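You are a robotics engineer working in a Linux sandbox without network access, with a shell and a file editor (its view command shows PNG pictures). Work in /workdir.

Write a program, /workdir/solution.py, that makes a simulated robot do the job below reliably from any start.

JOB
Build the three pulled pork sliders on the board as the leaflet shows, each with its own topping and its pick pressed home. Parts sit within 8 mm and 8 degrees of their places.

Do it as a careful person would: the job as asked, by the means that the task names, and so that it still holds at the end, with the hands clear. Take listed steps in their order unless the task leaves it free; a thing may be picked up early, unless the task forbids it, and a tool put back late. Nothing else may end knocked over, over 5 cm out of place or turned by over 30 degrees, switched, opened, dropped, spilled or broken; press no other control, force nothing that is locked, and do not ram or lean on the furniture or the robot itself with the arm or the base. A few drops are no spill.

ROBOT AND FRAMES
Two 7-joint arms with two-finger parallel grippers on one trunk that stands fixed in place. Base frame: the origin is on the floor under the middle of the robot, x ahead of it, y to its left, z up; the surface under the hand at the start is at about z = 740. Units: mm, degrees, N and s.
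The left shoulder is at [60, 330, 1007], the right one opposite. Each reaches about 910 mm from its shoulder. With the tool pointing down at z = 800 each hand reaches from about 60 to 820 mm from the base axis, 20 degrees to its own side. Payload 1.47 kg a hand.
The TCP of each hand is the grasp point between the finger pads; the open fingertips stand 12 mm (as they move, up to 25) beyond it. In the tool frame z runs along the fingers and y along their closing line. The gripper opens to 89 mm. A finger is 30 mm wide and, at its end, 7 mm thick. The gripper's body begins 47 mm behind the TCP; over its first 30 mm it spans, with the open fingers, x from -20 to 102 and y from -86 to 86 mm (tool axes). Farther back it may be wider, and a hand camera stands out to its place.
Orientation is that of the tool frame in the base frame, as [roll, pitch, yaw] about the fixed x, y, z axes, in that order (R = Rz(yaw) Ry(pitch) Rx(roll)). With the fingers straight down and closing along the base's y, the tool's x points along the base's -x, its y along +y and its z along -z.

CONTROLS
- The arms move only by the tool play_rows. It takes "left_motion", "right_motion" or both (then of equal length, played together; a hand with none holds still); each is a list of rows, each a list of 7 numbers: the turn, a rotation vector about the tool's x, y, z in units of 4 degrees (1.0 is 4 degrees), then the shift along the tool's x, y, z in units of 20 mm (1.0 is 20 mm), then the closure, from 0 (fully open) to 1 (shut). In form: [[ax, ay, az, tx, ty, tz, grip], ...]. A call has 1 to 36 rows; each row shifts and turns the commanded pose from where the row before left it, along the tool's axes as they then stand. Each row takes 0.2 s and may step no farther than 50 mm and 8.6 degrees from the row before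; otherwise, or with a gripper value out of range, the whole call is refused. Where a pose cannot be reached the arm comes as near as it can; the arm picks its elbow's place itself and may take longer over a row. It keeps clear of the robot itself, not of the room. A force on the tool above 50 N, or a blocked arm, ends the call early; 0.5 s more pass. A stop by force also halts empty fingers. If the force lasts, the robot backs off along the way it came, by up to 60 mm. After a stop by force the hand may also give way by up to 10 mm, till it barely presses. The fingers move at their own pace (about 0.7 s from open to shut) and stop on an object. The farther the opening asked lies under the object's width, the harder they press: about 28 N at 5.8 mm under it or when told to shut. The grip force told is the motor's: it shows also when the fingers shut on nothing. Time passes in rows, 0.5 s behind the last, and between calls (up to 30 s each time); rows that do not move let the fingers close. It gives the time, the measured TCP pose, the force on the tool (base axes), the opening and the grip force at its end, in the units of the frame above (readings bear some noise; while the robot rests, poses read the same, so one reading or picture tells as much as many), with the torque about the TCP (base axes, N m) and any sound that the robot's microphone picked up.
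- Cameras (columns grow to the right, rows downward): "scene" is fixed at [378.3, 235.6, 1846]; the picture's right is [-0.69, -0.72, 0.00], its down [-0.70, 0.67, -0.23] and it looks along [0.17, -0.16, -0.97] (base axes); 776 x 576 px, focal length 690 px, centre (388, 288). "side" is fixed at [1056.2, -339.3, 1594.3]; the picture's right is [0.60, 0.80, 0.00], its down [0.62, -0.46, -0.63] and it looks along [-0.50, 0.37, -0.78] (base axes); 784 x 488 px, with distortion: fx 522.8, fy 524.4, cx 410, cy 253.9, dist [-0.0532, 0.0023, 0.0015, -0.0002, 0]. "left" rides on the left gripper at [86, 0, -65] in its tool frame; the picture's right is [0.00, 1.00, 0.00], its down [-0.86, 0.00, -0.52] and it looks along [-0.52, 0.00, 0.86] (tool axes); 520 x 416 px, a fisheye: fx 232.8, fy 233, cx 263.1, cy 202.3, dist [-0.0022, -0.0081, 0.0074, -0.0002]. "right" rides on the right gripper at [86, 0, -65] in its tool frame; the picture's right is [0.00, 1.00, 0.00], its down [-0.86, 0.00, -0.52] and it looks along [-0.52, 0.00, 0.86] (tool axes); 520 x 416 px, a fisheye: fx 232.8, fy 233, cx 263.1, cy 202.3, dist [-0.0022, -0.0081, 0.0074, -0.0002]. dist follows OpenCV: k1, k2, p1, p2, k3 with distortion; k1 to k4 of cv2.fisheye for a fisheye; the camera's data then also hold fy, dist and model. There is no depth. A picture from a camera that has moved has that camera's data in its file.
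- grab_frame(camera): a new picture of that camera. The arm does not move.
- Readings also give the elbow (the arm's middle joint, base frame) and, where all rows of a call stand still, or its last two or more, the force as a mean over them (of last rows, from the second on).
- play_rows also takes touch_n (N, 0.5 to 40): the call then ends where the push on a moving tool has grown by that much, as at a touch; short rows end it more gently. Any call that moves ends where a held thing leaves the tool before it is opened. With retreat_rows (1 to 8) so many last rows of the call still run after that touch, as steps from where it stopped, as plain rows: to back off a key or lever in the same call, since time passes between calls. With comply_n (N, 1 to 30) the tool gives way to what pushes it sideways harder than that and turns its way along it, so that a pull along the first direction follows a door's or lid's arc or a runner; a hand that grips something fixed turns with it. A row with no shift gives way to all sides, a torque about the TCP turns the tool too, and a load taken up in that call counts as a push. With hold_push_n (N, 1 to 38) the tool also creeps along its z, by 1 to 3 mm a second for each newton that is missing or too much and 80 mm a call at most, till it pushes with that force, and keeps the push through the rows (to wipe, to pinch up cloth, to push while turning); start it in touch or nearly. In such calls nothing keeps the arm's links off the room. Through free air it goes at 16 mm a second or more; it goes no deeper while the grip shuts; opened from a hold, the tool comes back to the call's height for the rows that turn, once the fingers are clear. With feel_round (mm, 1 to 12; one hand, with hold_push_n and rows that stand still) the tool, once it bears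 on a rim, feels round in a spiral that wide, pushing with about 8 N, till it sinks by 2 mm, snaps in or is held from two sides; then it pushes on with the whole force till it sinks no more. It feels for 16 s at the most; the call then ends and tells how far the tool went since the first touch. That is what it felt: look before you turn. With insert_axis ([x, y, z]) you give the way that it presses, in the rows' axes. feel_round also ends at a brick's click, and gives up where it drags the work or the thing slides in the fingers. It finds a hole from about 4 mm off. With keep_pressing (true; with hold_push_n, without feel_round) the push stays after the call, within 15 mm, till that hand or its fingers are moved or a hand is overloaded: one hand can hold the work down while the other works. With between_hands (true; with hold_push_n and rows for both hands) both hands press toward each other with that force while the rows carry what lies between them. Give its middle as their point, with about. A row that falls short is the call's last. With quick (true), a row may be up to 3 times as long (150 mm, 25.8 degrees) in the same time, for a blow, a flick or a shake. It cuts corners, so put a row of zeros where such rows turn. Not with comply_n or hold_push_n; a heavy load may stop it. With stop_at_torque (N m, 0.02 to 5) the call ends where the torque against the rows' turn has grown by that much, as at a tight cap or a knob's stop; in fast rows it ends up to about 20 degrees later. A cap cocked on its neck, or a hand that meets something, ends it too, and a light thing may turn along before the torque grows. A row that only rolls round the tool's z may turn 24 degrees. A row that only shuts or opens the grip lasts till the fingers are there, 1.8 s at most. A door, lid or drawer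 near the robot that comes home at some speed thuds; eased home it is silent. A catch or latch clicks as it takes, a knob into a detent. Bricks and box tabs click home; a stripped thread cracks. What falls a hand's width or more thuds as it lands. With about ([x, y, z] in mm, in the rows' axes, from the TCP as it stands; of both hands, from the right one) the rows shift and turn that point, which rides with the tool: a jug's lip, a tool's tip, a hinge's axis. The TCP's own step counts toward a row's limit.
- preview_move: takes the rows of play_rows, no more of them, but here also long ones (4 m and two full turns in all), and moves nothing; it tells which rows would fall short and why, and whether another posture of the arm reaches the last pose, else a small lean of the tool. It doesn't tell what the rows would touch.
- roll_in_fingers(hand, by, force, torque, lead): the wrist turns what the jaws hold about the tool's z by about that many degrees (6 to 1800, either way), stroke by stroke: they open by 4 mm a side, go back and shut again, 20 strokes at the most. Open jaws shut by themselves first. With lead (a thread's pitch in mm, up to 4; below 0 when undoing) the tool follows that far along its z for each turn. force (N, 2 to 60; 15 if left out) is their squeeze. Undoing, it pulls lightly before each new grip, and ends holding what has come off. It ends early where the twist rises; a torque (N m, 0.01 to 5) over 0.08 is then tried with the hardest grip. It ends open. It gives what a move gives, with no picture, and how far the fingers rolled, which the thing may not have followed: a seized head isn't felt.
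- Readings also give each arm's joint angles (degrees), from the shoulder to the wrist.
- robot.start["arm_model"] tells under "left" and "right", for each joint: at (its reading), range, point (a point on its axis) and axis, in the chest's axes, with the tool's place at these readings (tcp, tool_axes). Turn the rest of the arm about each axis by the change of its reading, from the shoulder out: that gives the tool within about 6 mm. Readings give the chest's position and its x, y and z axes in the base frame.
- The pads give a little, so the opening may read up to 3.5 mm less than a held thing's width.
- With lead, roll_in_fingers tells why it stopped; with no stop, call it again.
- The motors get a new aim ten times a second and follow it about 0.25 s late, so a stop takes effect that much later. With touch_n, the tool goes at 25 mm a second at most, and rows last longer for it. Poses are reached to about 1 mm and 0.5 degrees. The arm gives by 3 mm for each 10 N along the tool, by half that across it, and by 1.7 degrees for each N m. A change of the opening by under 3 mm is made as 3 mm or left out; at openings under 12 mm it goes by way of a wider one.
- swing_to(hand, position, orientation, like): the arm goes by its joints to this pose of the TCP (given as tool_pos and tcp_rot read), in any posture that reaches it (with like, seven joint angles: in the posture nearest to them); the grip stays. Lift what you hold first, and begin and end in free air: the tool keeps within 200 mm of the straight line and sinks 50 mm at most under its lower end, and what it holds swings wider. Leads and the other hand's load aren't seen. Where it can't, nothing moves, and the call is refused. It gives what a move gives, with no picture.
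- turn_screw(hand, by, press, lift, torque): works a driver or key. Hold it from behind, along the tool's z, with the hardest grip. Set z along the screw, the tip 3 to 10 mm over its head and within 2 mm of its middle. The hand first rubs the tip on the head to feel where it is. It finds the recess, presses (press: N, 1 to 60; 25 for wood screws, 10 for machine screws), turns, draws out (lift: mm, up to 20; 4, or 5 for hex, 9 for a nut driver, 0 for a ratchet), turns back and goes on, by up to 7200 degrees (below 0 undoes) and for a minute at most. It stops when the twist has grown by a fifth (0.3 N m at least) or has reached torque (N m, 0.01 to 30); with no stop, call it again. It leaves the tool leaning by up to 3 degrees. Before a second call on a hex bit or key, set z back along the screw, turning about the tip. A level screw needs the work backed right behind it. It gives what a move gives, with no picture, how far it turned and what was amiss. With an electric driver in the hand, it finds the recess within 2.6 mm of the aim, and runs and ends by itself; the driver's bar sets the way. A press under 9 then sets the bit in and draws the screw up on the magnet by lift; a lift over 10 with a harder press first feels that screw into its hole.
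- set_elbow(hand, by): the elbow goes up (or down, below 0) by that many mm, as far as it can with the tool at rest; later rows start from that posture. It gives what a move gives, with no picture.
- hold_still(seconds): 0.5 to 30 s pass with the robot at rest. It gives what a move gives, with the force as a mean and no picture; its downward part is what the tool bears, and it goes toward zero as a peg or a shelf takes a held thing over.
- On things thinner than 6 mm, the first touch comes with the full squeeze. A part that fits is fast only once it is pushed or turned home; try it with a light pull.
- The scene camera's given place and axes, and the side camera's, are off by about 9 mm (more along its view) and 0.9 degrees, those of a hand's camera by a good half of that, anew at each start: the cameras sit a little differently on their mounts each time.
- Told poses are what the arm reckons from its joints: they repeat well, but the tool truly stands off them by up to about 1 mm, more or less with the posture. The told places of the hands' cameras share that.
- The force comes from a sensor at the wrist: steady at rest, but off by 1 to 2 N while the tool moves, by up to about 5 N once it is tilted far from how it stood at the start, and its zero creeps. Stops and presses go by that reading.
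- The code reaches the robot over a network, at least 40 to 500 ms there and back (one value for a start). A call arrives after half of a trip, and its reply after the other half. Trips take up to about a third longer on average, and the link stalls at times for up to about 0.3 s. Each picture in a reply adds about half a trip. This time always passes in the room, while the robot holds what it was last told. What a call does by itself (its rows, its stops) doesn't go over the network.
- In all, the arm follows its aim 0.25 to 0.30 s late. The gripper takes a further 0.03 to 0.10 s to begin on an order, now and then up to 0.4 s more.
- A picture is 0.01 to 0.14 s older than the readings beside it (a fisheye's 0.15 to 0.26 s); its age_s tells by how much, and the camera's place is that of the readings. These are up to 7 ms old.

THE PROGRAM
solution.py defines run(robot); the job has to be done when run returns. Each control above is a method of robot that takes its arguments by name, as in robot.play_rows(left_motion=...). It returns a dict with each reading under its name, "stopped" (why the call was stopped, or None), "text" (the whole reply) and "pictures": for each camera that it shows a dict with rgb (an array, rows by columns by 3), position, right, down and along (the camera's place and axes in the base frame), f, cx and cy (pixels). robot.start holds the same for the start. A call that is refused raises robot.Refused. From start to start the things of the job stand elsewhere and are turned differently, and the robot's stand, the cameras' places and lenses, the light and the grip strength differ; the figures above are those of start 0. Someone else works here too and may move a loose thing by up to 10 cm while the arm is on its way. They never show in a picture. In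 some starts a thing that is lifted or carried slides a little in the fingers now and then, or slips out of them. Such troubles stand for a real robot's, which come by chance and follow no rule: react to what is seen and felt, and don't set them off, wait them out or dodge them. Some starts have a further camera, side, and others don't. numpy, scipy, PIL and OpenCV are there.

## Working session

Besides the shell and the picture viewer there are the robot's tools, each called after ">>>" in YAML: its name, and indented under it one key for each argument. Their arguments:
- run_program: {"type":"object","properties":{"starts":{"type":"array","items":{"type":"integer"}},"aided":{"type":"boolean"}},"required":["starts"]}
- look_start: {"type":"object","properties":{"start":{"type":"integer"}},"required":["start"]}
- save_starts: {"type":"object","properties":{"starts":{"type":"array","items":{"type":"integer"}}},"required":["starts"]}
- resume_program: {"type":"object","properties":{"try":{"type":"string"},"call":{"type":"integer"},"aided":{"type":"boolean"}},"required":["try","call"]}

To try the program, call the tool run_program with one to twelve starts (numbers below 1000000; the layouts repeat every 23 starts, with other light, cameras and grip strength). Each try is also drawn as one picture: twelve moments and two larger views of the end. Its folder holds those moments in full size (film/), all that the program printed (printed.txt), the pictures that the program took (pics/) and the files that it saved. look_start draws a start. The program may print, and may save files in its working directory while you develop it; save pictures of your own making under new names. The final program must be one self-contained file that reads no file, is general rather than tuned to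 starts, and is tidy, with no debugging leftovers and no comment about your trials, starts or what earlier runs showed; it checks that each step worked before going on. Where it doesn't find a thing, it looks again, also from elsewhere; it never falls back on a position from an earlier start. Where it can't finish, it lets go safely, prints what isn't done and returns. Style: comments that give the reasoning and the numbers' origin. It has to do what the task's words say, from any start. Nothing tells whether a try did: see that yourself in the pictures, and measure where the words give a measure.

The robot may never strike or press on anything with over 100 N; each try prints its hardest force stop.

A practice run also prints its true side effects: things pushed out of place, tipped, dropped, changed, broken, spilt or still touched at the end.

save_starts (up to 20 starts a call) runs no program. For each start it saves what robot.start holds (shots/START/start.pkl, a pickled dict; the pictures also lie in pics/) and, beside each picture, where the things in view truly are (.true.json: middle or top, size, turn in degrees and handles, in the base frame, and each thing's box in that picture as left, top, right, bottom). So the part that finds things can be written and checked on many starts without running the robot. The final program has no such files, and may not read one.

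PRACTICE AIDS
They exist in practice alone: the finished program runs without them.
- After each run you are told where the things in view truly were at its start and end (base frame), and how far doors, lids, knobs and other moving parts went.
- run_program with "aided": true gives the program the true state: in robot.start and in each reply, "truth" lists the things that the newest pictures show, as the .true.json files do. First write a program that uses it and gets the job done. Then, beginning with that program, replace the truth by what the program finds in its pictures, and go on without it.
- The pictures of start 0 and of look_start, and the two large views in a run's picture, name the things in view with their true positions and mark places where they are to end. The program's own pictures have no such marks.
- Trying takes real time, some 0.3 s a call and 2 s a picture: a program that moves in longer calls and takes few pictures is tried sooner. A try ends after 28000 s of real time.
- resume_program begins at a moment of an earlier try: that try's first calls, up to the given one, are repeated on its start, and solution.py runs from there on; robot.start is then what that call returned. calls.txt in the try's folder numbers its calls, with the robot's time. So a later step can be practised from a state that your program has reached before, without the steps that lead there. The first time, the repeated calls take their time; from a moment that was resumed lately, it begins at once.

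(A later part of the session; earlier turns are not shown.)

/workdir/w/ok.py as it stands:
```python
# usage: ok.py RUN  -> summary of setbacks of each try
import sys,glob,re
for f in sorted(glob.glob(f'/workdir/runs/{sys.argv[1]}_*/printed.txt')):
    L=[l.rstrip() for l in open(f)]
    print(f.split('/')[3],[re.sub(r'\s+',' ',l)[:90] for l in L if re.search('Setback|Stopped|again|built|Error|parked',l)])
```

>>> resume_program:
  try: "071_start318"
  call: 114
  aided: true

```text
start 318: the program ran to its end; ended at 198 s after 1 calls; force stops 0; side effects: none; picture: runs/075_start318/film.png
truly, at the start (base frame, mm): slider board middle [585.0, 60.0, 749.0], turned 125.0 degrees; bun bottom middle [650.0, 473.0, 752.0], turned -82.0 degrees; pulled pork portion middle [735.0, -184.0, 753.0], turned -92.0 degrees; coleslaw portion middle [576.0, -262.0, 749.0], turned -97.0 degrees; bun top middle [743.0, 487.0, 757.0], turned -82.0 degrees; bun bottom middle [662.0, 389.0, 752.0], turned -82.0 degrees; pulled pork portion middle [733.0, -269.0, 753.0], turned -92.0 degrees; pickle slice middle [566.0, -339.0, 749.0], turned -97.0 degrees; bun top middle [755.0, 403.0, 757.0], turned -82.0 degrees; bun bottom middle [675.0, 305.0, 752.0], turned -82.0 degrees; pulled pork portion middle [730.0, -354.0, 753.0], turned -92.0 degrees; onion slice middle [586.0, -185.0, 749.0], turned -97.0 degrees; bun top middle [768.0, 319.0, 757.0], turned -82.0 degrees; yellow pick middle [771.0, 19.0, 777.0], turned -93.0 degrees; green pick middle [769.0, -26.0, 777.0], turned -93.0 degrees; purple pick middle [774.0, 64.0, 777.0], turned -93.0 degrees
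truly, at the end (base frame, mm): slider board middle [585.0, 60.0, 749.0], turned 125.0 degrees; bun bottom middle [532.0, 133.0, 766.0], turned -118.0 degrees; pulled pork portion middle [635.0, -12.0, 783.0], turned -75.0 degrees; coleslaw portion middle [576.0, -262.0, 749.0], turned -97.0 degrees; bun top middle [743.0, 487.0, 757.0], turned -82.0 degrees; bun bottom middle [586.0, 60.0, 766.0], turned -114.0 degrees; pulled pork portion middle [590.0, 56.0, 783.0], turned -62.0 degrees; pickle slice middle [566.0, -339.0, 749.0], turned -97.0 degrees; bun top middle [755.0, 403.0, 757.0], turned -82.0 degrees; bun bottom middle [637.0, -15.0, 766.0], turned -130.0 degrees; pulled pork portion middle [730.0, -354.0, 753.0], turned -92.0 degrees; onion slice middle [586.0, -185.0, 749.0], turned -97.0 degrees; bun top middle [768.0, 319.0, 757.0], turned -82.0 degrees; yellow pick middle [771.0, 19.0, 777.0], turned -93.0 degrees; green pick middle [769.0, -26.0, 777.0], turned -93.0 degrees; purple pick middle [774.0, 64.0, 777.0], turned -93.0 degrees
[582.7, 58.8, 804.6] [179.9, -29.8, 36.8] [0.0, 0.2, -0.6] 66.1 [40.5, 33.9, -3.0, 111.9, 9.9, 4.4, -8.0] None
[('slider board', [585.0, 60.0, 749.0], 0), ('bun bottom', [586.0, 60.0, 766.0], 0), ('pulled pork portion', [590.0, 56.0, 783.0], 0)]
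```

>>> resume_program:
  try: "071_start318"
  call: 115
  aided: true

```text
start 318: the program ran to its end; ended at 199 s after 1 calls; force stops 0; side effects: none; picture: runs/076_start318/film.png
truly, at the start (base frame, mm): slider board middle [585.0, 60.0, 749.0], turned 125.0 degrees; bun bottom middle [650.0, 473.0, 752.0], turned -82.0 degrees; pulled pork portion middle [735.0, -184.0, 753.0], turned -92.0 degrees; coleslaw portion middle [576.0, -262.0, 749.0], turned -97.0 degrees; bun top middle [743.0, 487.0, 757.0], turned -82.0 degrees; bun bottom middle [662.0, 389.0, 752.0], turned -82.0 degrees; pulled pork portion middle [733.0, -269.0, 753.0], turned -92.0 degrees; pickle slice middle [566.0, -339.0, 749.0], turned -97.0 degrees; bun top middle [755.0, 403.0, 757.0], turned -82.0 degrees; bun bottom middle [675.0, 305.0, 752.0], turned -82.0 degrees; pulled pork portion middle [730.0, -354.0, 753.0], turned -92.0 degrees; onion slice middle [586.0, -185.0, 749.0], turned -97.0 degrees; bun top middle [768.0, 319.0, 757.0], turned -82.0 degrees; yellow pick middle [771.0, 19.0, 777.0], turned -93.0 degrees; green pick middle [769.0, -26.0, 777.0], turned -93.0 degrees; purple pick middle [774.0, 64.0, 777.0], turned -93.0 degrees
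truly, at the end (base frame, mm): slider board middle [585.0, 60.0, 749.0], turned 125.0 degrees; bun bottom middle [532.0, 133.0, 766.0], turned -118.0 degrees; pulled pork portion middle [635.0, -12.0, 783.0], turned -75.0 degrees; coleslaw portion middle [576.0, -262.0, 749.0], turned -97.0 degrees; bun top middle [743.0, 487.0, 757.0], turned -82.0 degrees; bun bottom middle [586.0, 60.0, 766.0], turned -114.0 degrees; pulled pork portion middle [590.0, 56.0, 783.0], turned -62.0 degrees; pickle slice middle [566.0, -339.0, 749.0], turned -97.0 degrees; bun top middle [755.0, 403.0, 757.0], turned -82.0 degrees; bun bottom middle [637.0, -15.0, 766.0], turned -130.0 degrees; pulled pork portion middle [730.0, -354.0, 753.0], turned -92.0 degrees; onion slice middle [586.0, -185.0, 749.0], turned -97.0 degrees; bun top middle [768.0, 319.0, 757.0], turned -82.0 degrees; yellow pick middle [771.0, 19.0, 777.0], turned -93.0 degrees; green pick middle [769.0, -26.0, 777.0], turned -93.0 degrees; purple pick middle [774.0, 64.0, 777.0], turned -93.0 degrees
[582.7, 57.9, 915.7] [179.9, -30.1, 36.8] [0.1, 0.6, -0.8] 66.1 [43.4, 21.2, -7.0, 110.6, 6.6, 18.3, -4.9] None
[('slider board', [585.0, 60.0, 749.0], 0), ('bun bottom', [586.0, 60.0, 766.0], 0), ('pulled pork portion', [590.0, 56.0, 783.0], 0)]
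```

```bash
cd /workdir && cp w/final_v2.py solution.py
```

```text
(no output)
```

```bash
cd /workdir && md5sum solution.py w/final_v2.py && wc -l solution.py && awk 'length>120' solution.py | wc -l && grep -n -i -E "DBG|truth|open\(|pickle\.|\.json|\.pkl|start [0-9]|trial" solution.py | head; ls; ls -d */071* 2>/dev/null; cat w/sheet.py
```

```text
5a52dbb1af11154dc55af16782f15ad7  solution.py
5a52dbb1af11154dc55af16782f15ad7  w/final_v2.py
1346 solution.py
0
__pycache__
ev.sh
gr.sh
mk.sh
pics
runs
shots
sl.sh
slipmk.sh
solution.py
start0
w
runs/071_start312
runs/071_start313
runs/071_start314
runs/071_start315
runs/071_start316
runs/071_start317
runs/071_start318
runs/071_start319
runs/071_start320
runs/071_start321
runs/071_start322
runs/071_start330
# usage: sheet.py RUN_startN first last -> w/a.png, small crops of all hand pictures in that range
import sys,glob,re,cv2,numpy as np
F=sorted(glob.glob(f'/workdir/runs/{sys.argv[1]}/pics/*.png'),key=lambda f:int(re.search(r'(\d+)_\w+.png',f)[1]))
ims=[]
for f in F:
    n=int(re.search(r'(\d+)_\w+.png',f)[1])
    if int(sys.argv[2])<=n<=int(sys.argv[3]) and 'scene' not in f:
        im=cv2.resize(cv2.imread(f)[90:330,140:380],(160,160),interpolation=cv2.INTER_AREA); cv2.putText(im,str(n),(2,12),0,0.45,(0,0,255),1); ims.append(im)
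while len(ims)%8: ims.append(ims[0]*0)
cv2.imwrite('/workdir/w/a.png',np.vstack([np.hstack(ims[i:i+8]) for i in range(0,len(ims),8)]))
```

```bash
cd /workdir && python3 w/ok.py 071 2>&1 | head -60
```

```text
071_start312 ['The three sliders are built.']
071_start313 ['The three sliders are built.']
071_start314 ['The three sliders are built.']
071_start315 ['The three sliders are built.']
071_start316 ['The three sliders are built.']
071_start317 ['The three sliders are built.']
071_start318 ['Setback: the pulled pork of slider 2 is not in its place.', 'Setback: the onion slipped out of the fingers.', 'Setback: the coleslaw slipped out of the fingers.', 'The three sliders are built.']
071_start319 ['The three sliders are built.']
071_start320 ['The three sliders are built.']
071_start321 ['Setback: the pickle slipped out of the fingers.', 'The three sliders are built.']
071_start322 ['The three sliders are built.']
071_start330 ['The three sliders are built.']
```

```bash
cd /workdir && ls runs/071_start318 runs/071_start318/film; ls runs/071_start318/pics | tail -5; ls runs/071_start321/pics | tail -5; ls runs | grep -E "^071"; python3 w/sheet.py 071_start318 250 460 && cp w/a.png w/a318.png; python3 w/sheet.py 071_start321 150 330 && cp w/a.png w/a321.png
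```

```text
runs/071_start318:
calls.txt
film
film.png
pics
printed.txt
solution.py

runs/071_start318/film:
00_0s.png
01_43s.png
02_69s.png
03_111s.png
04_139s.png
05_196s.png
06_244s.png
07_343s.png
08_429s.png
09_595s.png
10_698s.png
11_810s.png
508_left.png
510_left.json
510_left.png
513_right.json
513_right.png
437_right.png
439_right.json
439_right.png
441_right.json
441_right.png
071_start312
071_start313
071_start314
071_start315
071_start316
071_start317
071_start318
071_start319
071_start320
071_start321
071_start322
071_start330
```

View /workdir/w/a318.png

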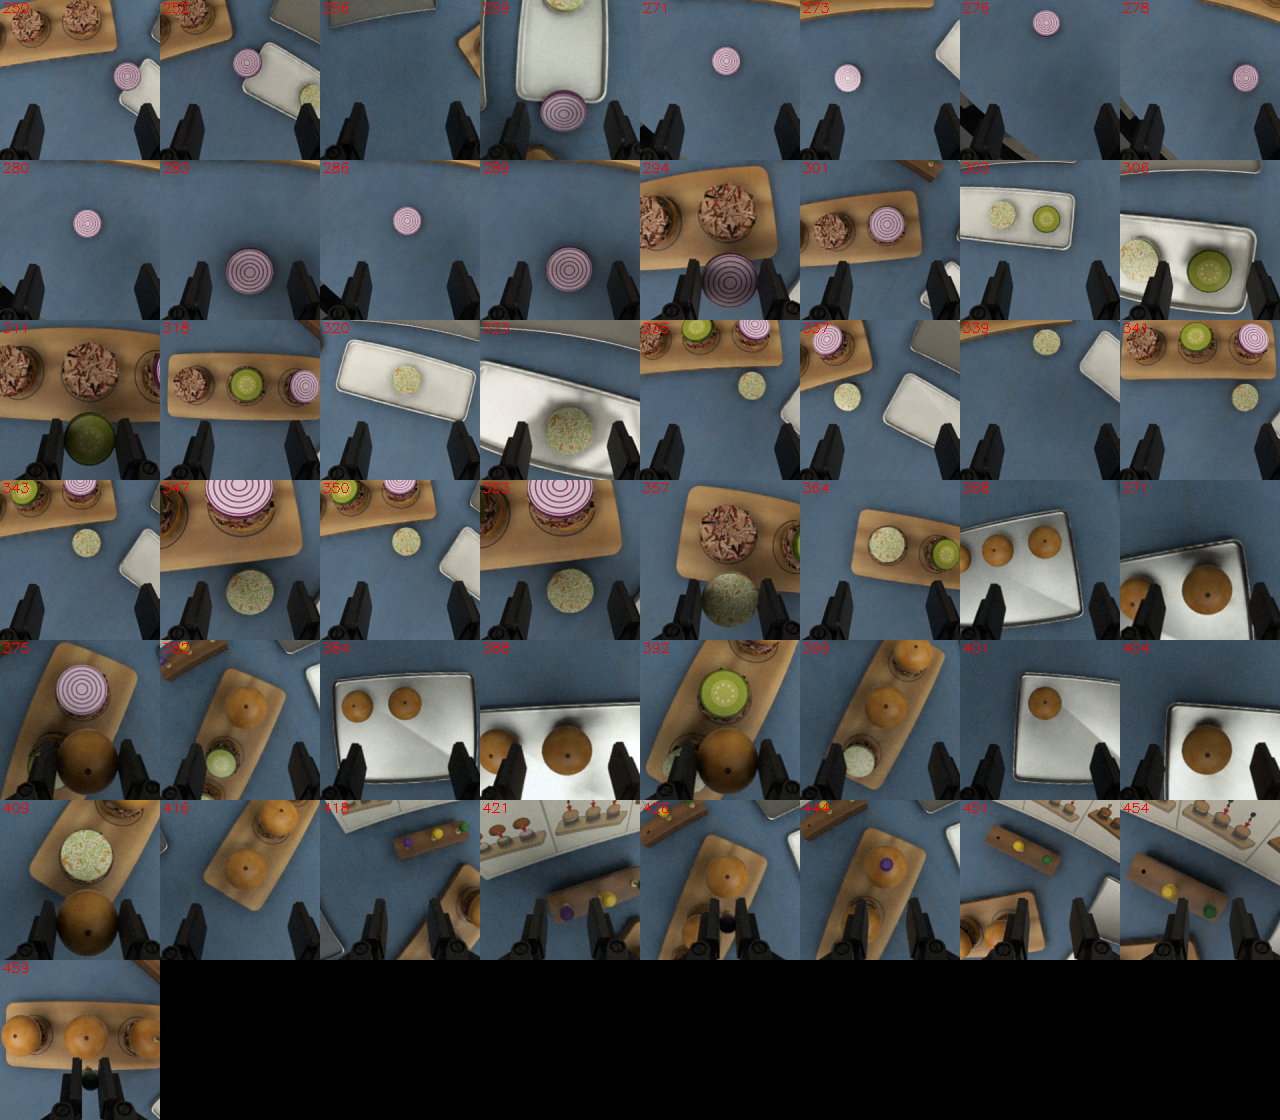

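View /workdir/w/a321.png

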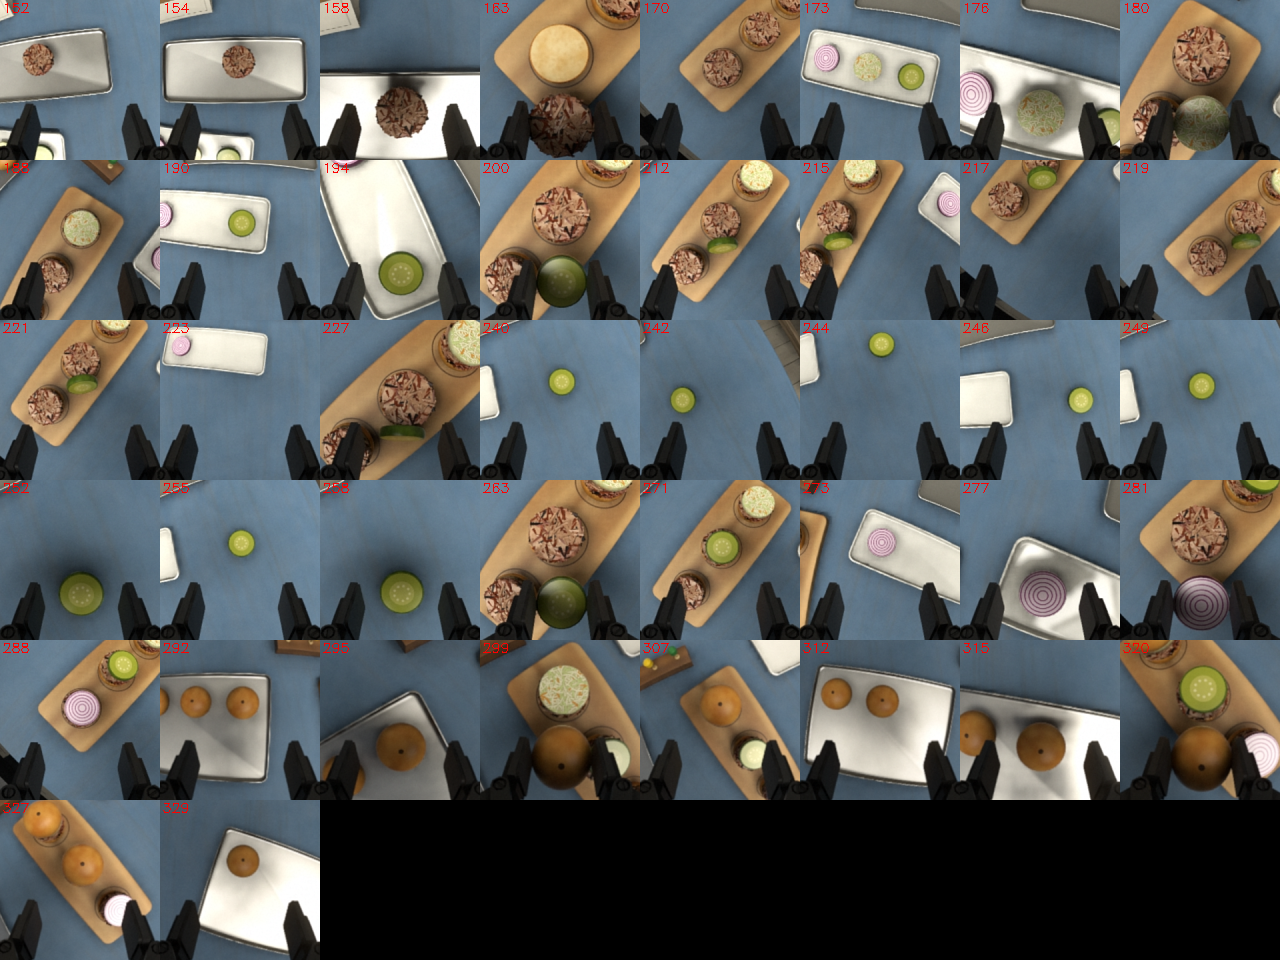

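>>> run_program:
  starts: [323,324,325,326,327,328,329,331,332,333,334,335]
  aided: false

```text
start 323: the program ran to its end; ended at 714 s after 511 calls; force stops 0; side effects: none; picture: runs/077_start323/film.png
truly, at the start (base frame, mm): slider board middle [443.0, 39.0, 749.0], turned 40.0 degrees; bun bottom middle [552.0, 430.0, 752.0], turned -73.0 degrees; pulled pork portion middle [692.0, -129.0, 753.0], turned -74.0 degrees; coleslaw portion middle [526.0, -270.0, 749.0], turned -90.0 degrees; bun top middle [642.0, 457.0, 757.0], turned -73.0 degrees; bun bottom middle [577.0, 348.0, 752.0], turned -73.0 degrees; pulled pork portion middle [715.0, -210.0, 753.0], turned -74.0 degrees; pickle slice middle [526.0, -348.0, 749.0], turned -90.0 degrees; bun top middle [667.0, 376.0, 757.0], turned -73.0 degrees; bun bottom middle [602.0, 267.0, 752.0], turned -73.0 degrees; pulled pork portion middle [739.0, -292.0, 753.0], turned -74.0 degrees; onion slice middle [526.0, -192.0, 749.0], turned -90.0 degrees; bun top middle [692.0, 294.0, 757.0], turned -73.0 degrees; yellow pick middle [693.0, 78.0, 777.0], turned -61.0 degrees; green pick middle [714.0, 38.0, 777.0], turned -61.0 degrees; purple pick middle [671.0, 117.0, 777.0], turned -61.0 degrees
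truly, at the end (base frame, mm): slider board middle [443.0, 39.0, 749.0], turned 40.0 degrees; bun bottom middle [374.0, -17.0, 766.0], turned -112.0 degrees; pulled pork portion middle [512.0, 96.0, 783.0], turned -48.0 degrees; coleslaw portion middle [511.0, 96.0, 797.0], turned -54.0 degrees; bun top middle [376.0, -20.0, 815.0], turned -126.0 degrees; bun bottom middle [442.0, 39.0, 766.0], turned -98.0 degrees; pulled pork portion middle [442.0, 38.0, 783.0], turned -40.0 degrees; pickle slice middle [444.0, 40.0, 796.0], turned -43.0 degrees; bun top middle [443.0, 41.0, 814.0], turned -116.0 degrees; bun bottom middle [511.0, 98.0, 766.0], turned -79.0 degrees; pulled pork portion middle [375.0, -17.0, 783.0], turned -33.0 degrees; onion slice middle [377.0, -18.0, 797.0], turned -61.0 degrees; bun top middle [513.0, 95.0, 815.0], turned -97.0 degrees; yellow pick middle [513.0, 95.0, 838.0], turned -68.0 degrees; green pick middle [443.0, 41.0, 837.0], turned -75.0 degrees; purple pick middle [376.0, -20.0, 838.0], turned -90.0 degrees
Setback: no green pick is found.
The three sliders are built.

start 324: the program ran to its end; ended at 581 s after 318 calls; force stops 0; side effects: none; picture: runs/077_start324/film.png
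truly, at the start (base frame, mm): slider board middle [661.0, 105.0, 749.0], turned -84.0 degrees; bun bottom middle [587.0, 508.0, 752.0], turned -89.0 degrees; pulled pork portion middle [713.0, -123.0, 753.0], turned -97.0 degrees; coleslaw portion middle [540.0, -238.0, 749.0], turned -96.0 degrees; bun top middle [681.0, 510.0, 757.0], turned -89.0 degrees; bun bottom middle [589.0, 423.0, 752.0], turned -89.0 degrees; pulled pork portion middle [704.0, -208.0, 753.0], turned -97.0 degrees; pickle slice middle [532.0, -316.0, 749.0], turned -96.0 degrees; bun top middle [683.0, 426.0, 757.0], turned -89.0 degrees; bun bottom middle [592.0, 338.0, 752.0], turned -89.0 degrees; pulled pork portion middle [694.0, -292.0, 753.0], turned -97.0 degrees; onion slice middle [549.0, -161.0, 749.0], turned -96.0 degrees; bun top middle [686.0, 341.0, 757.0], turned -89.0 degrees; yellow pick middle [770.0, 100.0, 777.0], turned -90.0 degrees; green pick middle [770.0, 55.0, 777.0], turned -90.0 degrees; purple pick middle [770.0, 145.0, 777.0], turned -90.0 degrees
truly, at the end (base frame, mm): slider board middle [662.0, 105.0, 749.0], turned -84.0 degrees; bun bottom middle [653.0, 192.0, 766.0], turned -120.0 degrees; pulled pork portion middle [670.0, 18.0, 783.0], turned -86.0 degrees; coleslaw portion middle [652.0, 190.0, 797.0], turned -59.0 degrees; bun top middle [652.0, 191.0, 815.0], turned -117.0 degrees; bun bottom middle [660.0, 104.0, 766.0], turned -119.0 degrees; pulled pork portion middle [662.0, 105.0, 783.0], turned -71.0 degrees; pickle slice middle [662.0, 104.0, 796.0], turned -62.0 degrees; bun top middle [661.0, 103.0, 814.0], turned -120.0 degrees; bun bottom middle [670.0, 15.0, 766.0], turned -117.0 degrees; pulled pork portion middle [653.0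, 190.0, 783.0], turned -60.0 degrees; onion slice middle [671.0, 16.0, 797.0], turned -85.0 degrees; bun top middle [671.0, 16.0, 815.0], turned -102.0 degrees; yellow pick middle [652.0, 191.0, 838.0], turned -70.0 degrees; green pick middle [661.0, 103.0, 837.0], turned -105.0 degrees; purple pick middle [671.0, 16.0, 838.0], turned -102.0 degrees
The three sliders are built.

start 325: the program ran to its end; ended at 568 s after 374 calls; force stops 0; side effects: none; picture: runs/077_start325/film.png
truly, at the start (base frame, mm): slider board middle [521.0, -33.0, 749.0], turned -31.0 degrees; bun bottom middle [590.0, 417.0, 752.0], turned -105.0 degrees; pulled pork portion middle [736.0, -242.0, 753.0], turned -91.0 degrees; coleslaw portion middle [591.0, -305.0, 749.0], turned -95.0 degrees; bun top middle [680.0, 393.0, 757.0], turned -105.0 degrees; bun bottom middle [568.0, 335.0, 752.0], turned -105.0 degrees; pulled pork portion middle [735.0, -327.0, 753.0], turned -91.0 degrees; pickle slice middle [585.0, -382.0, 749.0], turned -95.0 degrees; bun top middle [658.0, 311.0, 757.0], turned -105.0 degrees; bun bottom middle [545.0, 253.0, 752.0], turned -105.0 degrees; pulled pork portion middle [734.0, -412.0, 753.0], turned -91.0 degrees; onion slice middle [597.0, -227.0, 749.0], turned -95.0 degrees; bun top middle [636.0, 229.0, 757.0], turned -105.0 degrees; yellow pick middle [778.0, 17.0, 777.0], turned -87.0 degrees; green pick middle [781.0, -28.0, 777.0], turned -87.0 degrees; purple pick middle [776.0, 62.0, 777.0], turned -87.0 degrees
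truly, at the end (base frame, mm): slider board middle [521.0, -33.0, 749.0], turned -31.0 degrees; bun bottom middle [444.0, 11.0, 766.0], turned -156.0 degrees; pulled pork portion middle [597.0, -80.0, 783.0], turned -76.0 degrees; coleslaw portion middle [445.0, 11.0, 797.0], turned -56.0 degrees; bun top middle [448.0, 11.0, 815.0], turned -150.0 degrees; bun bottom middle [519.0, -32.0, 766.0], turned -144.0 degrees; pulled pork portion middle [520.0, -33.0, 783.0], turned -60.0 degrees; pickle slice middle [522.0, -34.0, 796.0], turned -56.0 degrees; bun top middle [521.0, -32.0, 814.0], turned -140.0 degrees; bun bottom middle [597.0, -78.0, 766.0], turned -118.0 degrees; pulled pork portion middle [444.0, 10.0, 783.0], turned -38.0 degrees; onion slice middle [597.0, -80.0, 797.0], turned -81.0 degrees; bun top middle [598.0, -77.0, 815.0], turned -134.0 degrees; yellow pick middle [448.0, 11.0, 838.0], turned -103.0 degrees; green pick middle [521.0, -32.0, 837.0], turned -80.0 degrees; purple pick middle [598.0, -77.0, 838.0], turned -103.0 degrees
Setback: the bun bottom slipped out of the fingers.
The three sliders are built.

start 326: the program ran to its end; ended at 538 s after 365 calls; force stops 0; side effects: none; picture: runs/077_start326/film.png
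truly, at the start (base frame, mm): slider board middle [615.0, 73.0, 749.0], turned -169.0 degrees; bun bottom middle [552.0, 430.0, 752.0], turned -92.0 degrees; pulled pork portion middle [711.0, -147.0, 753.0], turned -75.0 degrees; coleslaw portion middle [527.0, -235.0, 749.0], turned -72.0 degrees; bun top middle [646.0, 426.0, 757.0], turned -92.0 degrees; bun bottom middle [549.0, 345.0, 752.0], turned -92.0 degrees; pulled pork portion middle [733.0, -229.0, 753.0], turned -75.0 degrees; pickle slice middle [551.0, -309.0, 749.0], turned -72.0 degrees; bun top middle [643.0, 342.0, 757.0], turned -92.0 degrees; bun bottom middle [546.0, 260.0, 752.0], turned -92.0 degrees; pulled pork portion middle [755.0, -311.0, 753.0], turned -75.0 degrees; onion slice middle [503.0, -160.0, 749.0], turned -72.0 degrees; bun top middle [640.0, 257.0, 757.0], turned -92.0 degrees; yellow pick middle [803.0, 5.0, 777.0], turned -90.0 degrees; green pick middle [802.0, -40.0, 777.0], turned -90.0 degrees; purple pick middle [803.0, 50.0, 777.0], turned -90.0 degrees
truly, at the end (base frame, mm): slider board middle [615.0, 73.0, 749.0], turned -169.0 degrees; bun bottom middle [528.0, 55.0, 766.0], turned -133.0 degrees; pulled pork portion middle [702.0, 91.0, 783.0], turned -57.0 degrees; coleslaw portion middle [702.0, 91.0, 797.0], turned -50.0 degrees; bun top middle [532.0, 55.0, 815.0], turned -132.0 degrees; bun bottom middle [615.0, 74.0, 766.0], turned -109.0 degrees; pulled pork portion middle [615.0, 73.0, 783.0], turned -47.0 degrees; pickle slice middle [616.0, 72.0, 796.0], turned -41.0 degrees; bun top middle [615.0, 75.0, 814.0], turned -120.0 degrees; bun bottom middle [703.0, 92.0, 766.0], turned -103.0 degrees; pulled pork portion middle [529.0, 56.0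, 783.0], turned -39.0 degrees; onion slice middle [527.0, 56.0, 797.0], turned -54.0 degrees; bun top middle [704.0, 92.0, 815.0], turned -104.0 degrees; yellow pick middle [704.0, 92.0, 838.0], turned -71.0 degrees; green pick middle [615.0, 75.0, 836.0], turned -76.0 degrees; purple pick middle [532.0, 55.0, 838.0], turned -71.0 degrees
Setback: the pickle slipped out of the fingers.
The three sliders are built.

start 327: the program ran to its end; ended at 568 s after 370 calls; force stops 0; side effects: none; picture: runs/077_start327/film.png
truly, at the start (base frame, mm): slider board middle [584.0, -6.0, 749.0], turned -54.0 degrees; bun bottom middle [588.0, 429.0, 752.0], turned -105.0 degrees; pulled pork portion middle [733.0, -227.0, 753.0], turned -95.0 degrees; coleslaw portion middle [579.0, -354.0, 749.0], turned -92.0 degrees; bun top middle [679.0, 406.0, 757.0], turned -105.0 degrees; bun bottom middle [566.0, 347.0, 752.0], turned -105.0 degrees; pulled pork portion middle [727.0, -312.0, 753.0], turned -95.0 degrees; pickle slice middle [576.0, -432.0, 749.0], turned -92.0 degrees; bun top middle [657.0, 323.0, 757.0], turned -105.0 degrees; bun bottom middle [545.0, 265.0, 752.0], turned -105.0 degrees; pulled pork portion middle [720.0, -397.0, 753.0], turned -95.0 degrees; onion slice middle [583.0, -276.0, 749.0], turned -92.0 degrees; bun top middle [636.0, 241.0, 757.0], turned -105.0 degrees; yellow pick middle [781.0, -36.0, 777.0], turned -90.0 degrees; green pick middle [781.0, -81.0, 777.0], turned -90.0 degrees; purple pick middle [781.0, 9.0, 777.0], turned -90.0 degrees
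truly, at the end (base frame, mm): slider board middle [584.0, -6.0, 749.0], turned -54.0 degrees; bun bottom middle [532.0, 65.0, 766.0], turned -145.0 degrees; pulled pork portion middle [637.0, -78.0, 783.0], turned -79.0 degrees; coleslaw portion middle [531.0, 65.0, 797.0], turned -49.0 degrees; bun top middle [532.0, 64.0, 815.0], turned -143.0 degrees; bun bottom middle [585.0, -5.0, 766.0], turned -139.0 degrees; pulled pork portion middle [583.0, -7.0, 783.0], turned -65.0 degrees; pickle slice middle [585.0, -5.0, 797.0], turned -112.0 degrees; bun top middle [584.0, -3.0, 815.0], turned -135.0 degrees; bun bottom middle [637.0, -77.0, 766.0], turned -133.0 degrees; pulled pork portion middle [531.0, 66.0, 783.0], turned -43.0 degrees; onion slice middle [637.0, -76.0, 797.0], turned -75.0 degrees; bun top middle [637.0, -75.0, 815.0], turned -132.0 degrees; yellow pick middle [532.0, 64.0, 838.0], turned -72.0 degrees; green pick middle [584.0, -3.0, 838.0], turned -77.0 degrees; purple pick middle [637.0, -75.0, 838.0], turned -101.0 degrees
Setback: the pickle slipped out of the fingers.
The three sliders are built.

start 328: the program ran to its end; ended at 502 s after 332 calls; force stops 0; side effects: none; picture: runs/077_start328/film.png
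truly, at the start (base frame, mm): slider board middle [572.0, -55.0, 749.0], turned 151.0 degrees; bun bottom middle [582.0, 380.0, 752.0], turned -110.0 degrees; pulled pork portion middle [678.0, -319.0, 753.0], turned -92.0 degrees; coleslaw portion middle [481.0, -361.0, 749.0], turned -104.0 degrees; bun top middle [670.0, 349.0, 757.0], turned -110.0 degrees; bun bottom middle [553.0, 300.0, 752.0], turned -110.0 degrees; pulled pork portion middle [675.0, -404.0, 753.0], turned -92.0 degrees; pickle slice middle [462.0, -437.0, 749.0], turned -104.0 degrees; bun top middle [642.0, 269.0, 757.0], turned -110.0 degrees; bun bottom middle [525.0, 220.0, 752.0], turned -110.0 degrees; pulled pork portion middle [673.0, -489.0, 753.0], turned -92.0 degrees; onion slice middle [500.0, -286.0, 749.0], turned -104.0 degrees; bun top middle [613.0, 189.0, 757.0], turned -110.0 degrees; yellow pick middle [768.0, -33.0, 777.0], turned -90.0 degrees; green pick middle [768.0, -78.0, 777.0], turned -90.0 degrees; purple pick middle [768.0, 12.0, 777.0], turned -90.0 degrees
truly, at the end (base frame, mm): slider board middle [572.0, -55.0, 749.0], turned 151.0 degrees; bun bottom middle [496.0, -14.0, 766.0], turned -154.0 degrees; pulled pork portion middle [650.0, -101.0, 783.0], turned -78.0 degrees; coleslaw portion middle [494.0, -16.0, 797.0], turned -63.0 degrees; bun top middle [499.0, -15.0, 815.0], turned -149.0 degrees; bun bottom middle [572.0, -54.0, 766.0], turned -143.0 degrees; pulled pork portion middle [573.0, -58.0, 783.0], turned -55.0 degrees; pickle slice middle [572.0, -57.0, 797.0], turned -61.0 degrees; bun top middle [575.0, -56.0, 815.0], turned -140.0 degrees; bun bottom middle [651.0, -99.0, 766.0], turned -133.0 degrees; pulled pork portion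 middle [494.0, -14.0, 783.0], turned -42.0 degrees; onion slice middle [650.0, -99.0, 797.0], turned -89.0 degrees; bun top middle [653.0, -98.0, 815.0], turned -131.0 degrees; yellow pick middle [499.0, -15.0, 838.0], turned -77.0 degrees; green pick middle [575.0, -56.0, 837.0], turned -82.0 degrees; purple pick middle [653.0, -98.0, 838.0], turned -101.0 degrees
The three sliders are built.

start 329: the program ran to its end; ended at 602 s after 410 calls; force stops 0; side effects: none; picture: runs/077_start329/film.png
truly, at the start (base frame, mm): slider board middle [537.0, 4.0, 749.0], turned -133.0 degrees; bun bottom middle [560.0, 425.0, 752.0], turned -69.0 degrees; pulled pork portion middle [700.0, -249.0, 753.0], turned -85.0 degrees; coleslaw portion middle [546.0, -307.0, 749.0], turned -92.0 degrees; bun top middle [648.0, 459.0, 757.0], turned -69.0 degrees; bun bottom middle [591.0, 345.0, 752.0], turned -69.0 degrees; pulled pork portion middle [707.0, -334.0, 753.0], turned -85.0 degrees; pickle slice middle [544.0, -385.0, 749.0], turned -92.0 degrees; bun top middle [679.0, 379.0, 757.0], turned -69.0 degrees; bun bottom middle [622.0, 266.0, 752.0], turned -69.0 degrees; pulled pork portion middle [713.0, -419.0, 753.0], turned -85.0 degrees; onion slice middle [549.0, -229.0, 749.0], turned -92.0 degrees; bun top middle [709.0, 300.0, 757.0], turned -69.0 degrees; yellow pick middle [743.0, 73.0, 777.0], turned -96.0 degrees; green pick middle [738.0, 28.0, 777.0], turned -96.0 degrees; purple pick middle [748.0, 118.0, 777.0], turned -96.0 degrees
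truly, at the end (base frame, mm): slider board middle [537.0, 4.0, 749.0], turned -133.0 degrees; bun bottom middle [476.0, -61.0, 766.0], turned -123.0 degrees; pulled pork portion middle [597.0, 68.0, 783.0], turned -60.0 degrees; coleslaw portion middle [596.0, 68.0, 797.0], turned -52.0 degrees; bun top middle [477.0, -63.0, 815.0], turned -123.0 degrees; bun bottom middle [536.0, 4.0, 766.0], turned -90.0 degrees; pulled pork portion middle [537.0, 4.0, 783.0], turned -50.0 degrees; pickle slice middle [538.0, 3.0, 797.0], turned -111.0 degrees; bun top middle [537.0, 1.0, 815.0], turned -92.0 degrees; bun bottom middle [596.0, 67.0, 766.0], turned -88.0 degrees; pulled pork portion middle [476.0, -63.0, 783.0], turned -46.0 degrees; onion slice middle [476.0, -61.0, 797.0], turned -75.0 degrees; bun top middle [599.0, 67.0, 815.0], turned -92.0 degrees; yellow pick middle [599.0, 67.0, 838.0], turned -101.0 degrees; green pick middle [537.0, 1.0, 838.0], turned -107.0 degrees; purple pick middle [477.0, -63.0, 838.0], turned -123.0 degrees
Setback: the coleslaw slipped out of the fingers.
Setback: the onion slipped out of the fingers.
The three sliders are built.

start 331: the program ran to its end; ended at 482 s after 328 calls; force stops 0; side effects: none; picture: runs/077_start331/film.png
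truly, at the start (base frame, mm): slider board middle [656.0, 12.0, 749.0], turned -93.0 degrees; bun bottom middle [589.0, 447.0, 752.0], turned -106.0 degrees; pulled pork portion middle [757.0, -260.0, 753.0], turned -101.0 degrees; coleslaw portion middle [542.0, -308.0, 749.0], turned -87.0 degrees; bun top middle [680.0, 422.0, 757.0], turned -106.0 degrees; bun bottom middle [566.0, 365.0, 752.0], turned -106.0 degrees; pulled pork portion middle [741.0, -343.0, 753.0], turned -101.0 degrees; pickle slice middle [546.0, -385.0, 749.0], turned -87.0 degrees; bun top middle [657.0, 340.0, 757.0], turned -106.0 degrees; bun bottom middle [544.0, 283.0, 752.0], turned -106.0 degrees; pulled pork portion middle [725.0, -427.0, 753.0], turned -101.0 degrees; onion slice middle [537.0, -230.0, 749.0], turned -87.0 degrees; bun top middle [634.0, 258.0, 757.0], turned -106.0 degrees; yellow pick middle [798.0, -113.0, 777.0], turned -76.0 degrees; green pick middle [808.0, -157.0, 777.0], turned -76.0 degrees; purple pick middle [787.0, -70.0, 777.0], turned -76.0 degrees
truly, at the end (base frame, mm): slider board middle [656.0, 12.0, 749.0], turned -93.0 degrees; bun bottom middle [649.0, -77.0, 766.0], turned -151.0 degrees; pulled pork portion middle [662.0, 99.0, 783.0], turned -71.0 degrees; coleslaw portion middle [661.0, 100.0, 797.0], turned -54.0 degrees; bun top middle [652.0, -77.0, 815.0], turned -149.0 degrees; bun bottom middle [655.0, 10.0, 766.0], turned -138.0 degrees; pulled pork portion middle [656.0, 11.0, 783.0], turned -72.0 degrees; pickle slice middle [658.0, 11.0, 796.0], turned -51.0 degrees; bun top middle [658.0, 11.0, 815.0], turned -133.0 degrees; bun bottom middle [660.0, 100.0, 766.0], turned -136.0 degrees; pulled pork portion middle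 [652.0, -77.0, 783.0], turned -73.0 degrees; onion slice middle [651.0, -78.0, 797.0], turned -75.0 degrees; bun top middle [663.0, 101.0, 815.0], turned -136.0 degrees; yellow pick middle [663.0, 101.0, 838.0], turned -58.0 degrees; green pick middle [658.0, 11.0, 837.0], turned -59.0 degrees; purple pick middle [652.0, -77.0, 838.0], turned -74.0 degrees
The three sliders are built.

start 332: the program ran to its end; ended at 476 s after 265 calls; force stops 0; side effects: none; picture: runs/077_start332/film.png
truly, at the start (base frame, mm): slider board middle [558.0, 47.0, 749.0], turned 56.0 degrees; bun bottom middle [501.0, 457.0, 752.0], turned -88.0 degrees; pulled pork portion middle [702.0, -194.0, 753.0], turned -85.0 degrees; coleslaw portion middle [520.0, -286.0, 749.0], turned -72.0 degrees; bun top middle [595.0, 460.0, 757.0], turned -88.0 degrees; bun bottom middle [503.0, 372.0, 752.0], turned -88.0 degrees; pulled pork portion middle [710.0, -279.0, 753.0], turned -85.0 degrees; pickle slice middle [544.0, -360.0, 749.0], turned -72.0 degrees; bun top middle [597.0, 375.0, 757.0], turned -88.0 degrees; bun bottom middle [506.0, 287.0, 752.0], turned -88.0 degrees; pulled pork portion middle [718.0, -363.0, 753.0], turned -85.0 degrees; onion slice middle [496.0, -212.0, 749.0], turned -72.0 degrees; bun top middle [600.0, 290.0, 757.0], turned -88.0 degrees; yellow pick middle [783.0, -20.0, 777.0], turned -89.0 degrees; green pick middle [783.0, -65.0, 777.0], turned -89.0 degrees; purple pick middle [782.0, 25.0, 777.0], turned -89.0 degrees
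truly, at the end (base frame, mm): slider board middle [558.0, 47.0, 749.0], turned 56.0 degrees; bun bottom middle [560.0, -5.0, 766.0], turned -157.0 degrees; pulled pork portion middle [608.0, 119.0, 783.0], turned -59.0 degrees; coleslaw portion middle [520.0, -286.0, 749.0], turned -72.0 degrees; bun top middle [595.0, 460.0, 757.0], turned -88.0 degrees; bun bottom middle [562.0, 53.0, 766.0], turned -118.0 degrees; pulled pork portion middle [562.0, 51.0, 783.0], turned -47.0 degrees; pickle slice middle [544.0, -360.0, 749.0], turned -72.0 degrees; bun top middle [597.0, 375.0, 757.0], turned -88.0 degrees; bun bottom middle [606.0, 119.0, 766.0], turned -103.0 degrees; pulled pork portion middle [504.0, -27.0, 767.0], turned -45.0 degrees; onion slice middle [496.0, -212.0, 749.0], turned -72.0 degrees; bun top middle [600.0, 290.0, 757.0], turned -88.0 degrees; yellow pick middle [783.0, -20.0, 777.0], turned -89.0 degrees; green pick middle [783.0, -65.0, 777.0], turned -89.0 degrees; purple pick middle [782.0, 25.0, 777.0], turned -89.0 degrees
Setback: the pulled pork of slider 3 is not in its place.
Setback: the fingers met something beside the pulled pork.
Setback: the fingers met something beside the pulled pork.
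Setback: the pulled pork of slider 3 is not in its place.
Setback: the fingers met something beside the pulled pork.
Setback: the fingers met something beside the pulled pork.
Setback: the fingers met something beside the pulled pork.
Stopped: the fingers met something beside the pulled pork. Not done: the pulled pork of slider 3, the coleslaw of slider 1, the pickle of slider 2, the onion of slider 3, the bun top of slider 1, the bun top of slider 2, the bun top of slider 3, the yellow pick of slider 1, the green pick of slider 2, the purple pick of slider 3.

start 333: the program ran to its end; ended at 556 s after 374 calls; force stops 0; side effects: none; picture: runs/077_start333/film.png
truly, at the start (base frame, mm): slider board middle [542.0, 42.0, 749.0], turned -150.0 degrees; bun bottom middle [620.0, 510.0, 752.0], turned -109.0 degrees; pulled pork portion middle [701.0, -173.0, 753.0], turned -86.0 degrees; coleslaw portion middle [511.0, -265.0, 749.0], turned -84.0 degrees; bun top middle [709.0, 479.0, 757.0], turned -109.0 degrees; bun bottom middle [592.0, 430.0, 752.0], turned -109.0 degrees; pulled pork portion middle [706.0, -258.0, 753.0], turned -86.0 degrees; pickle slice middle [520.0, -343.0, 749.0], turned -84.0 degrees; bun top middle [681.0, 399.0, 757.0], turned -109.0 degrees; bun bottom middle [564.0, 350.0, 752.0], turned -109.0 degrees; pulled pork portion middle [712.0, -343.0, 753.0], turned -86.0 degrees; onion slice middle [502.0, -187.0, 749.0], turned -84.0 degrees; bun top middle [653.0, 319.0, 757.0], turned -109.0 degrees; yellow pick middle [739.0, 91.0, 777.0], turned -85.0 degrees; green pick middle [743.0, 46.0, 777.0], turned -85.0 degrees; purple pick middle [735.0, 136.0, 777.0], turned -85.0 degrees
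truly, at the end (base frame, mm): slider board middle [542.0, 42.0, 749.0], turned -150.0 degrees; bun bottom middle [465.0, -1.0, 766.0], turned -167.0 degrees; pulled pork portion middle [621.0, 86.0, 783.0], turned -64.0 degrees; coleslaw portion middle [619.0, 86.0, 797.0], turned -55.0 degrees; bun top middle [467.0, 0.0, 815.0], turned -162.0 degrees; bun bottom middle [540.0, 43.0, 766.0], turned -150.0 degrees; pulled pork portion middle [542.0, 43.0, 783.0], turned -78.0 degrees; pickle slice middle [540.0, 40.0, 797.0], turned -45.0 degrees; bun top middle [543.0, 43.0, 815.0], turned -147.0 degrees; bun bottom middle [616.0, 88.0, 766.0], turned -135.0 degrees; pulled pork portion middle [466.0, -5.0, 783.0], turned -45.0 degrees; onion slice middle [467.0, -4.0, 797.0], turned -63.0 degrees; bun top middle [620.0, 88.0, 815.0], turned -130.0 degrees; yellow pick middle [620.0, 88.0, 838.0], turned -74.0 degrees; green pick middle [543.0, 43.0, 838.0], turned -94.0 degrees; purple pick middle [467.0, 0.0, 838.0], turned -107.0 degrees
Setback: the pulled pork of slider 2 is not in its place.
The three sliders are built.

start 334: the program ran to its end; ended at 630 s after 356 calls; force stops 0; side effects: none; picture: runs/077_start334/film.png
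truly, at the start (base frame, mm): slider board middle [559.0, 111.0, 749.0], turned -156.0 degrees; bun bottom middle [548.0, 463.0, 752.0], turned -68.0 degrees; pulled pork portion middle [667.0, -151.0, 753.0], turned -83.0 degrees; coleslaw portion middle [453.0, -193.0, 749.0], turned -85.0 degrees; bun top middle [635.0, 499.0, 757.0], turned -68.0 degrees; bun bottom middle [580.0, 385.0, 752.0], turned -68.0 degrees; pulled pork portion middle [678.0, -235.0, 753.0], turned -83.0 degrees; pickle slice middle [459.0, -271.0, 749.0], turned -85.0 degrees; bun top middle [667.0, 420.0, 757.0], turned -68.0 degrees; bun bottom middle [612.0, 306.0, 752.0], turned -68.0 degrees; pulled pork portion middle [689.0, -319.0, 753.0], turned -83.0 degrees; onion slice middle [447.0, -116.0, 749.0], turned -85.0 degrees; bun top middle [699.0, 341.0, 757.0], turned -68.0 degrees; yellow pick middle [768.0, 14.0, 777.0], turned -98.0 degrees; green pick middle [761.0, -30.0, 777.0], turned -98.0 degrees; purple pick middle [774.0, 59.0, 777.0], turned -98.0 degrees
truly, at the end (base frame, mm): slider board middle [559.0, 111.0, 749.0], turned -156.0 degrees; bun bottom middle [476.0, 75.0, 766.0], turned -113.0 degrees; pulled pork portion middle [640.0, 147.0, 783.0], turned -60.0 degrees; coleslaw portion middle [640.0, 147.0, 797.0], turned -50.0 degrees; bun top middle [478.0, 73.0, 815.0], turned -114.0 degrees; bun bottom middle [557.0, 111.0, 766.0], turned -83.0 degrees; pulled pork portion middle [557.0, 112.0, 783.0], turned -50.0 degrees; pickle slice middle [558.0, 111.0, 797.0], turned -53.0 degrees; bun top middle [560.0, 112.0, 815.0], turned -84.0 degrees; bun bottom middle [638.0, 147.0, 766.0], turned -82.0 degrees; pulled pork portion middle [478.0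, 74.0, 783.0], turned -39.0 degrees; onion slice middle [478.0, 75.0, 797.0], turned -86.0 degrees; bun top middle [640.0, 147.0, 815.0], turned -87.0 degrees; yellow pick middle [640.0, 147.0, 838.0], turned -93.0 degrees; green pick middle [560.0, 112.0, 837.0], turned -80.0 degrees; purple pick middle [478.0, 73.0, 838.0], turned -110.0 degrees
Setback: the bun bottom slipped out of the fingers.
The three sliders are built.

start 335: the program ran to its end; ended at 538 s after 324 calls; force stops 0; side effects: none; picture: runs/077_start335/film.png
truly, at the start (base frame, mm): slider board middle [517.0, 80.0, 749.0], turned -162.0 degrees; bun bottom middle [512.0, 433.0, 752.0], turned -97.0 degrees; pulled pork portion middle [702.0, -231.0, 753.0], turned -69.0 degrees; coleslaw portion middle [527.0, -232.0, 749.0], turned -86.0 degrees; bun top middle [605.0, 421.0, 757.0], turned -97.0 degrees; bun bottom middle [501.0, 348.0, 752.0], turned -97.0 degrees; pulled pork portion middle [732.0, -311.0, 753.0], turned -69.0 degrees; pickle slice middle [533.0, -310.0, 749.0], turned -86.0 degrees; bun top middle [594.0, 337.0, 757.0], turned -97.0 degrees; bun bottom middle [490.0, 264.0, 752.0], turned -97.0 degrees; pulled pork portion middle [763.0, -390.0, 753.0], turned -69.0 degrees; onion slice middle [522.0, -154.0, 749.0], turned -86.0 degrees; bun top middle [584.0, 252.0, 757.0], turned -97.0 degrees; yellow pick middle [784.0, 140.0, 777.0], turned -59.0 degrees; green pick middle [808.0, 102.0, 777.0], turned -59.0 degrees; purple pick middle [761.0, 179.0, 777.0], turned -59.0 degrees
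truly, at the end (base frame, mm): slider board middle [517.0, 80.0, 749.0], turned -162.0 degrees; bun bottom middle [431.0, 55.0, 766.0], turned -146.0 degrees; pulled pork portion middle [602.0, 107.0, 783.0], turned -39.0 degrees; coleslaw portion middle [601.0, 106.0, 797.0], turned -59.0 degrees; bun top middle [431.0, 54.0, 815.0], turned -141.0 degrees; bun bottom middle [516.0, 80.0, 766.0], turned -128.0 degrees; pulled pork portion middle [518.0, 79.0, 783.0], turned -29.0 degrees; pickle slice middle [517.0, 80.0, 797.0], turned -47.0 degrees; bun top middle [517.0, 80.0, 815.0], turned -128.0 degrees; bun bottom middle [601.0, 107.0, 766.0], turned -111.0 degrees; pulled pork portion middle [432.0, 53.0, 783.0], turned -18.0 degrees; onion slice middle [433.0, 53.0, 797.0], turned -61.0 degrees; bun top middle [602.0, 106.0, 815.0], turned -111.0 degrees; yellow pick middle [602.0, 106.0, 838.0], turned -67.0 degrees; green pick middle [517.0, 80.0, 838.0], turned -71.0 degrees; purple pick middle [431.0, 54.0, 838.0], turned -84.0 degrees
The three sliders are built.
```

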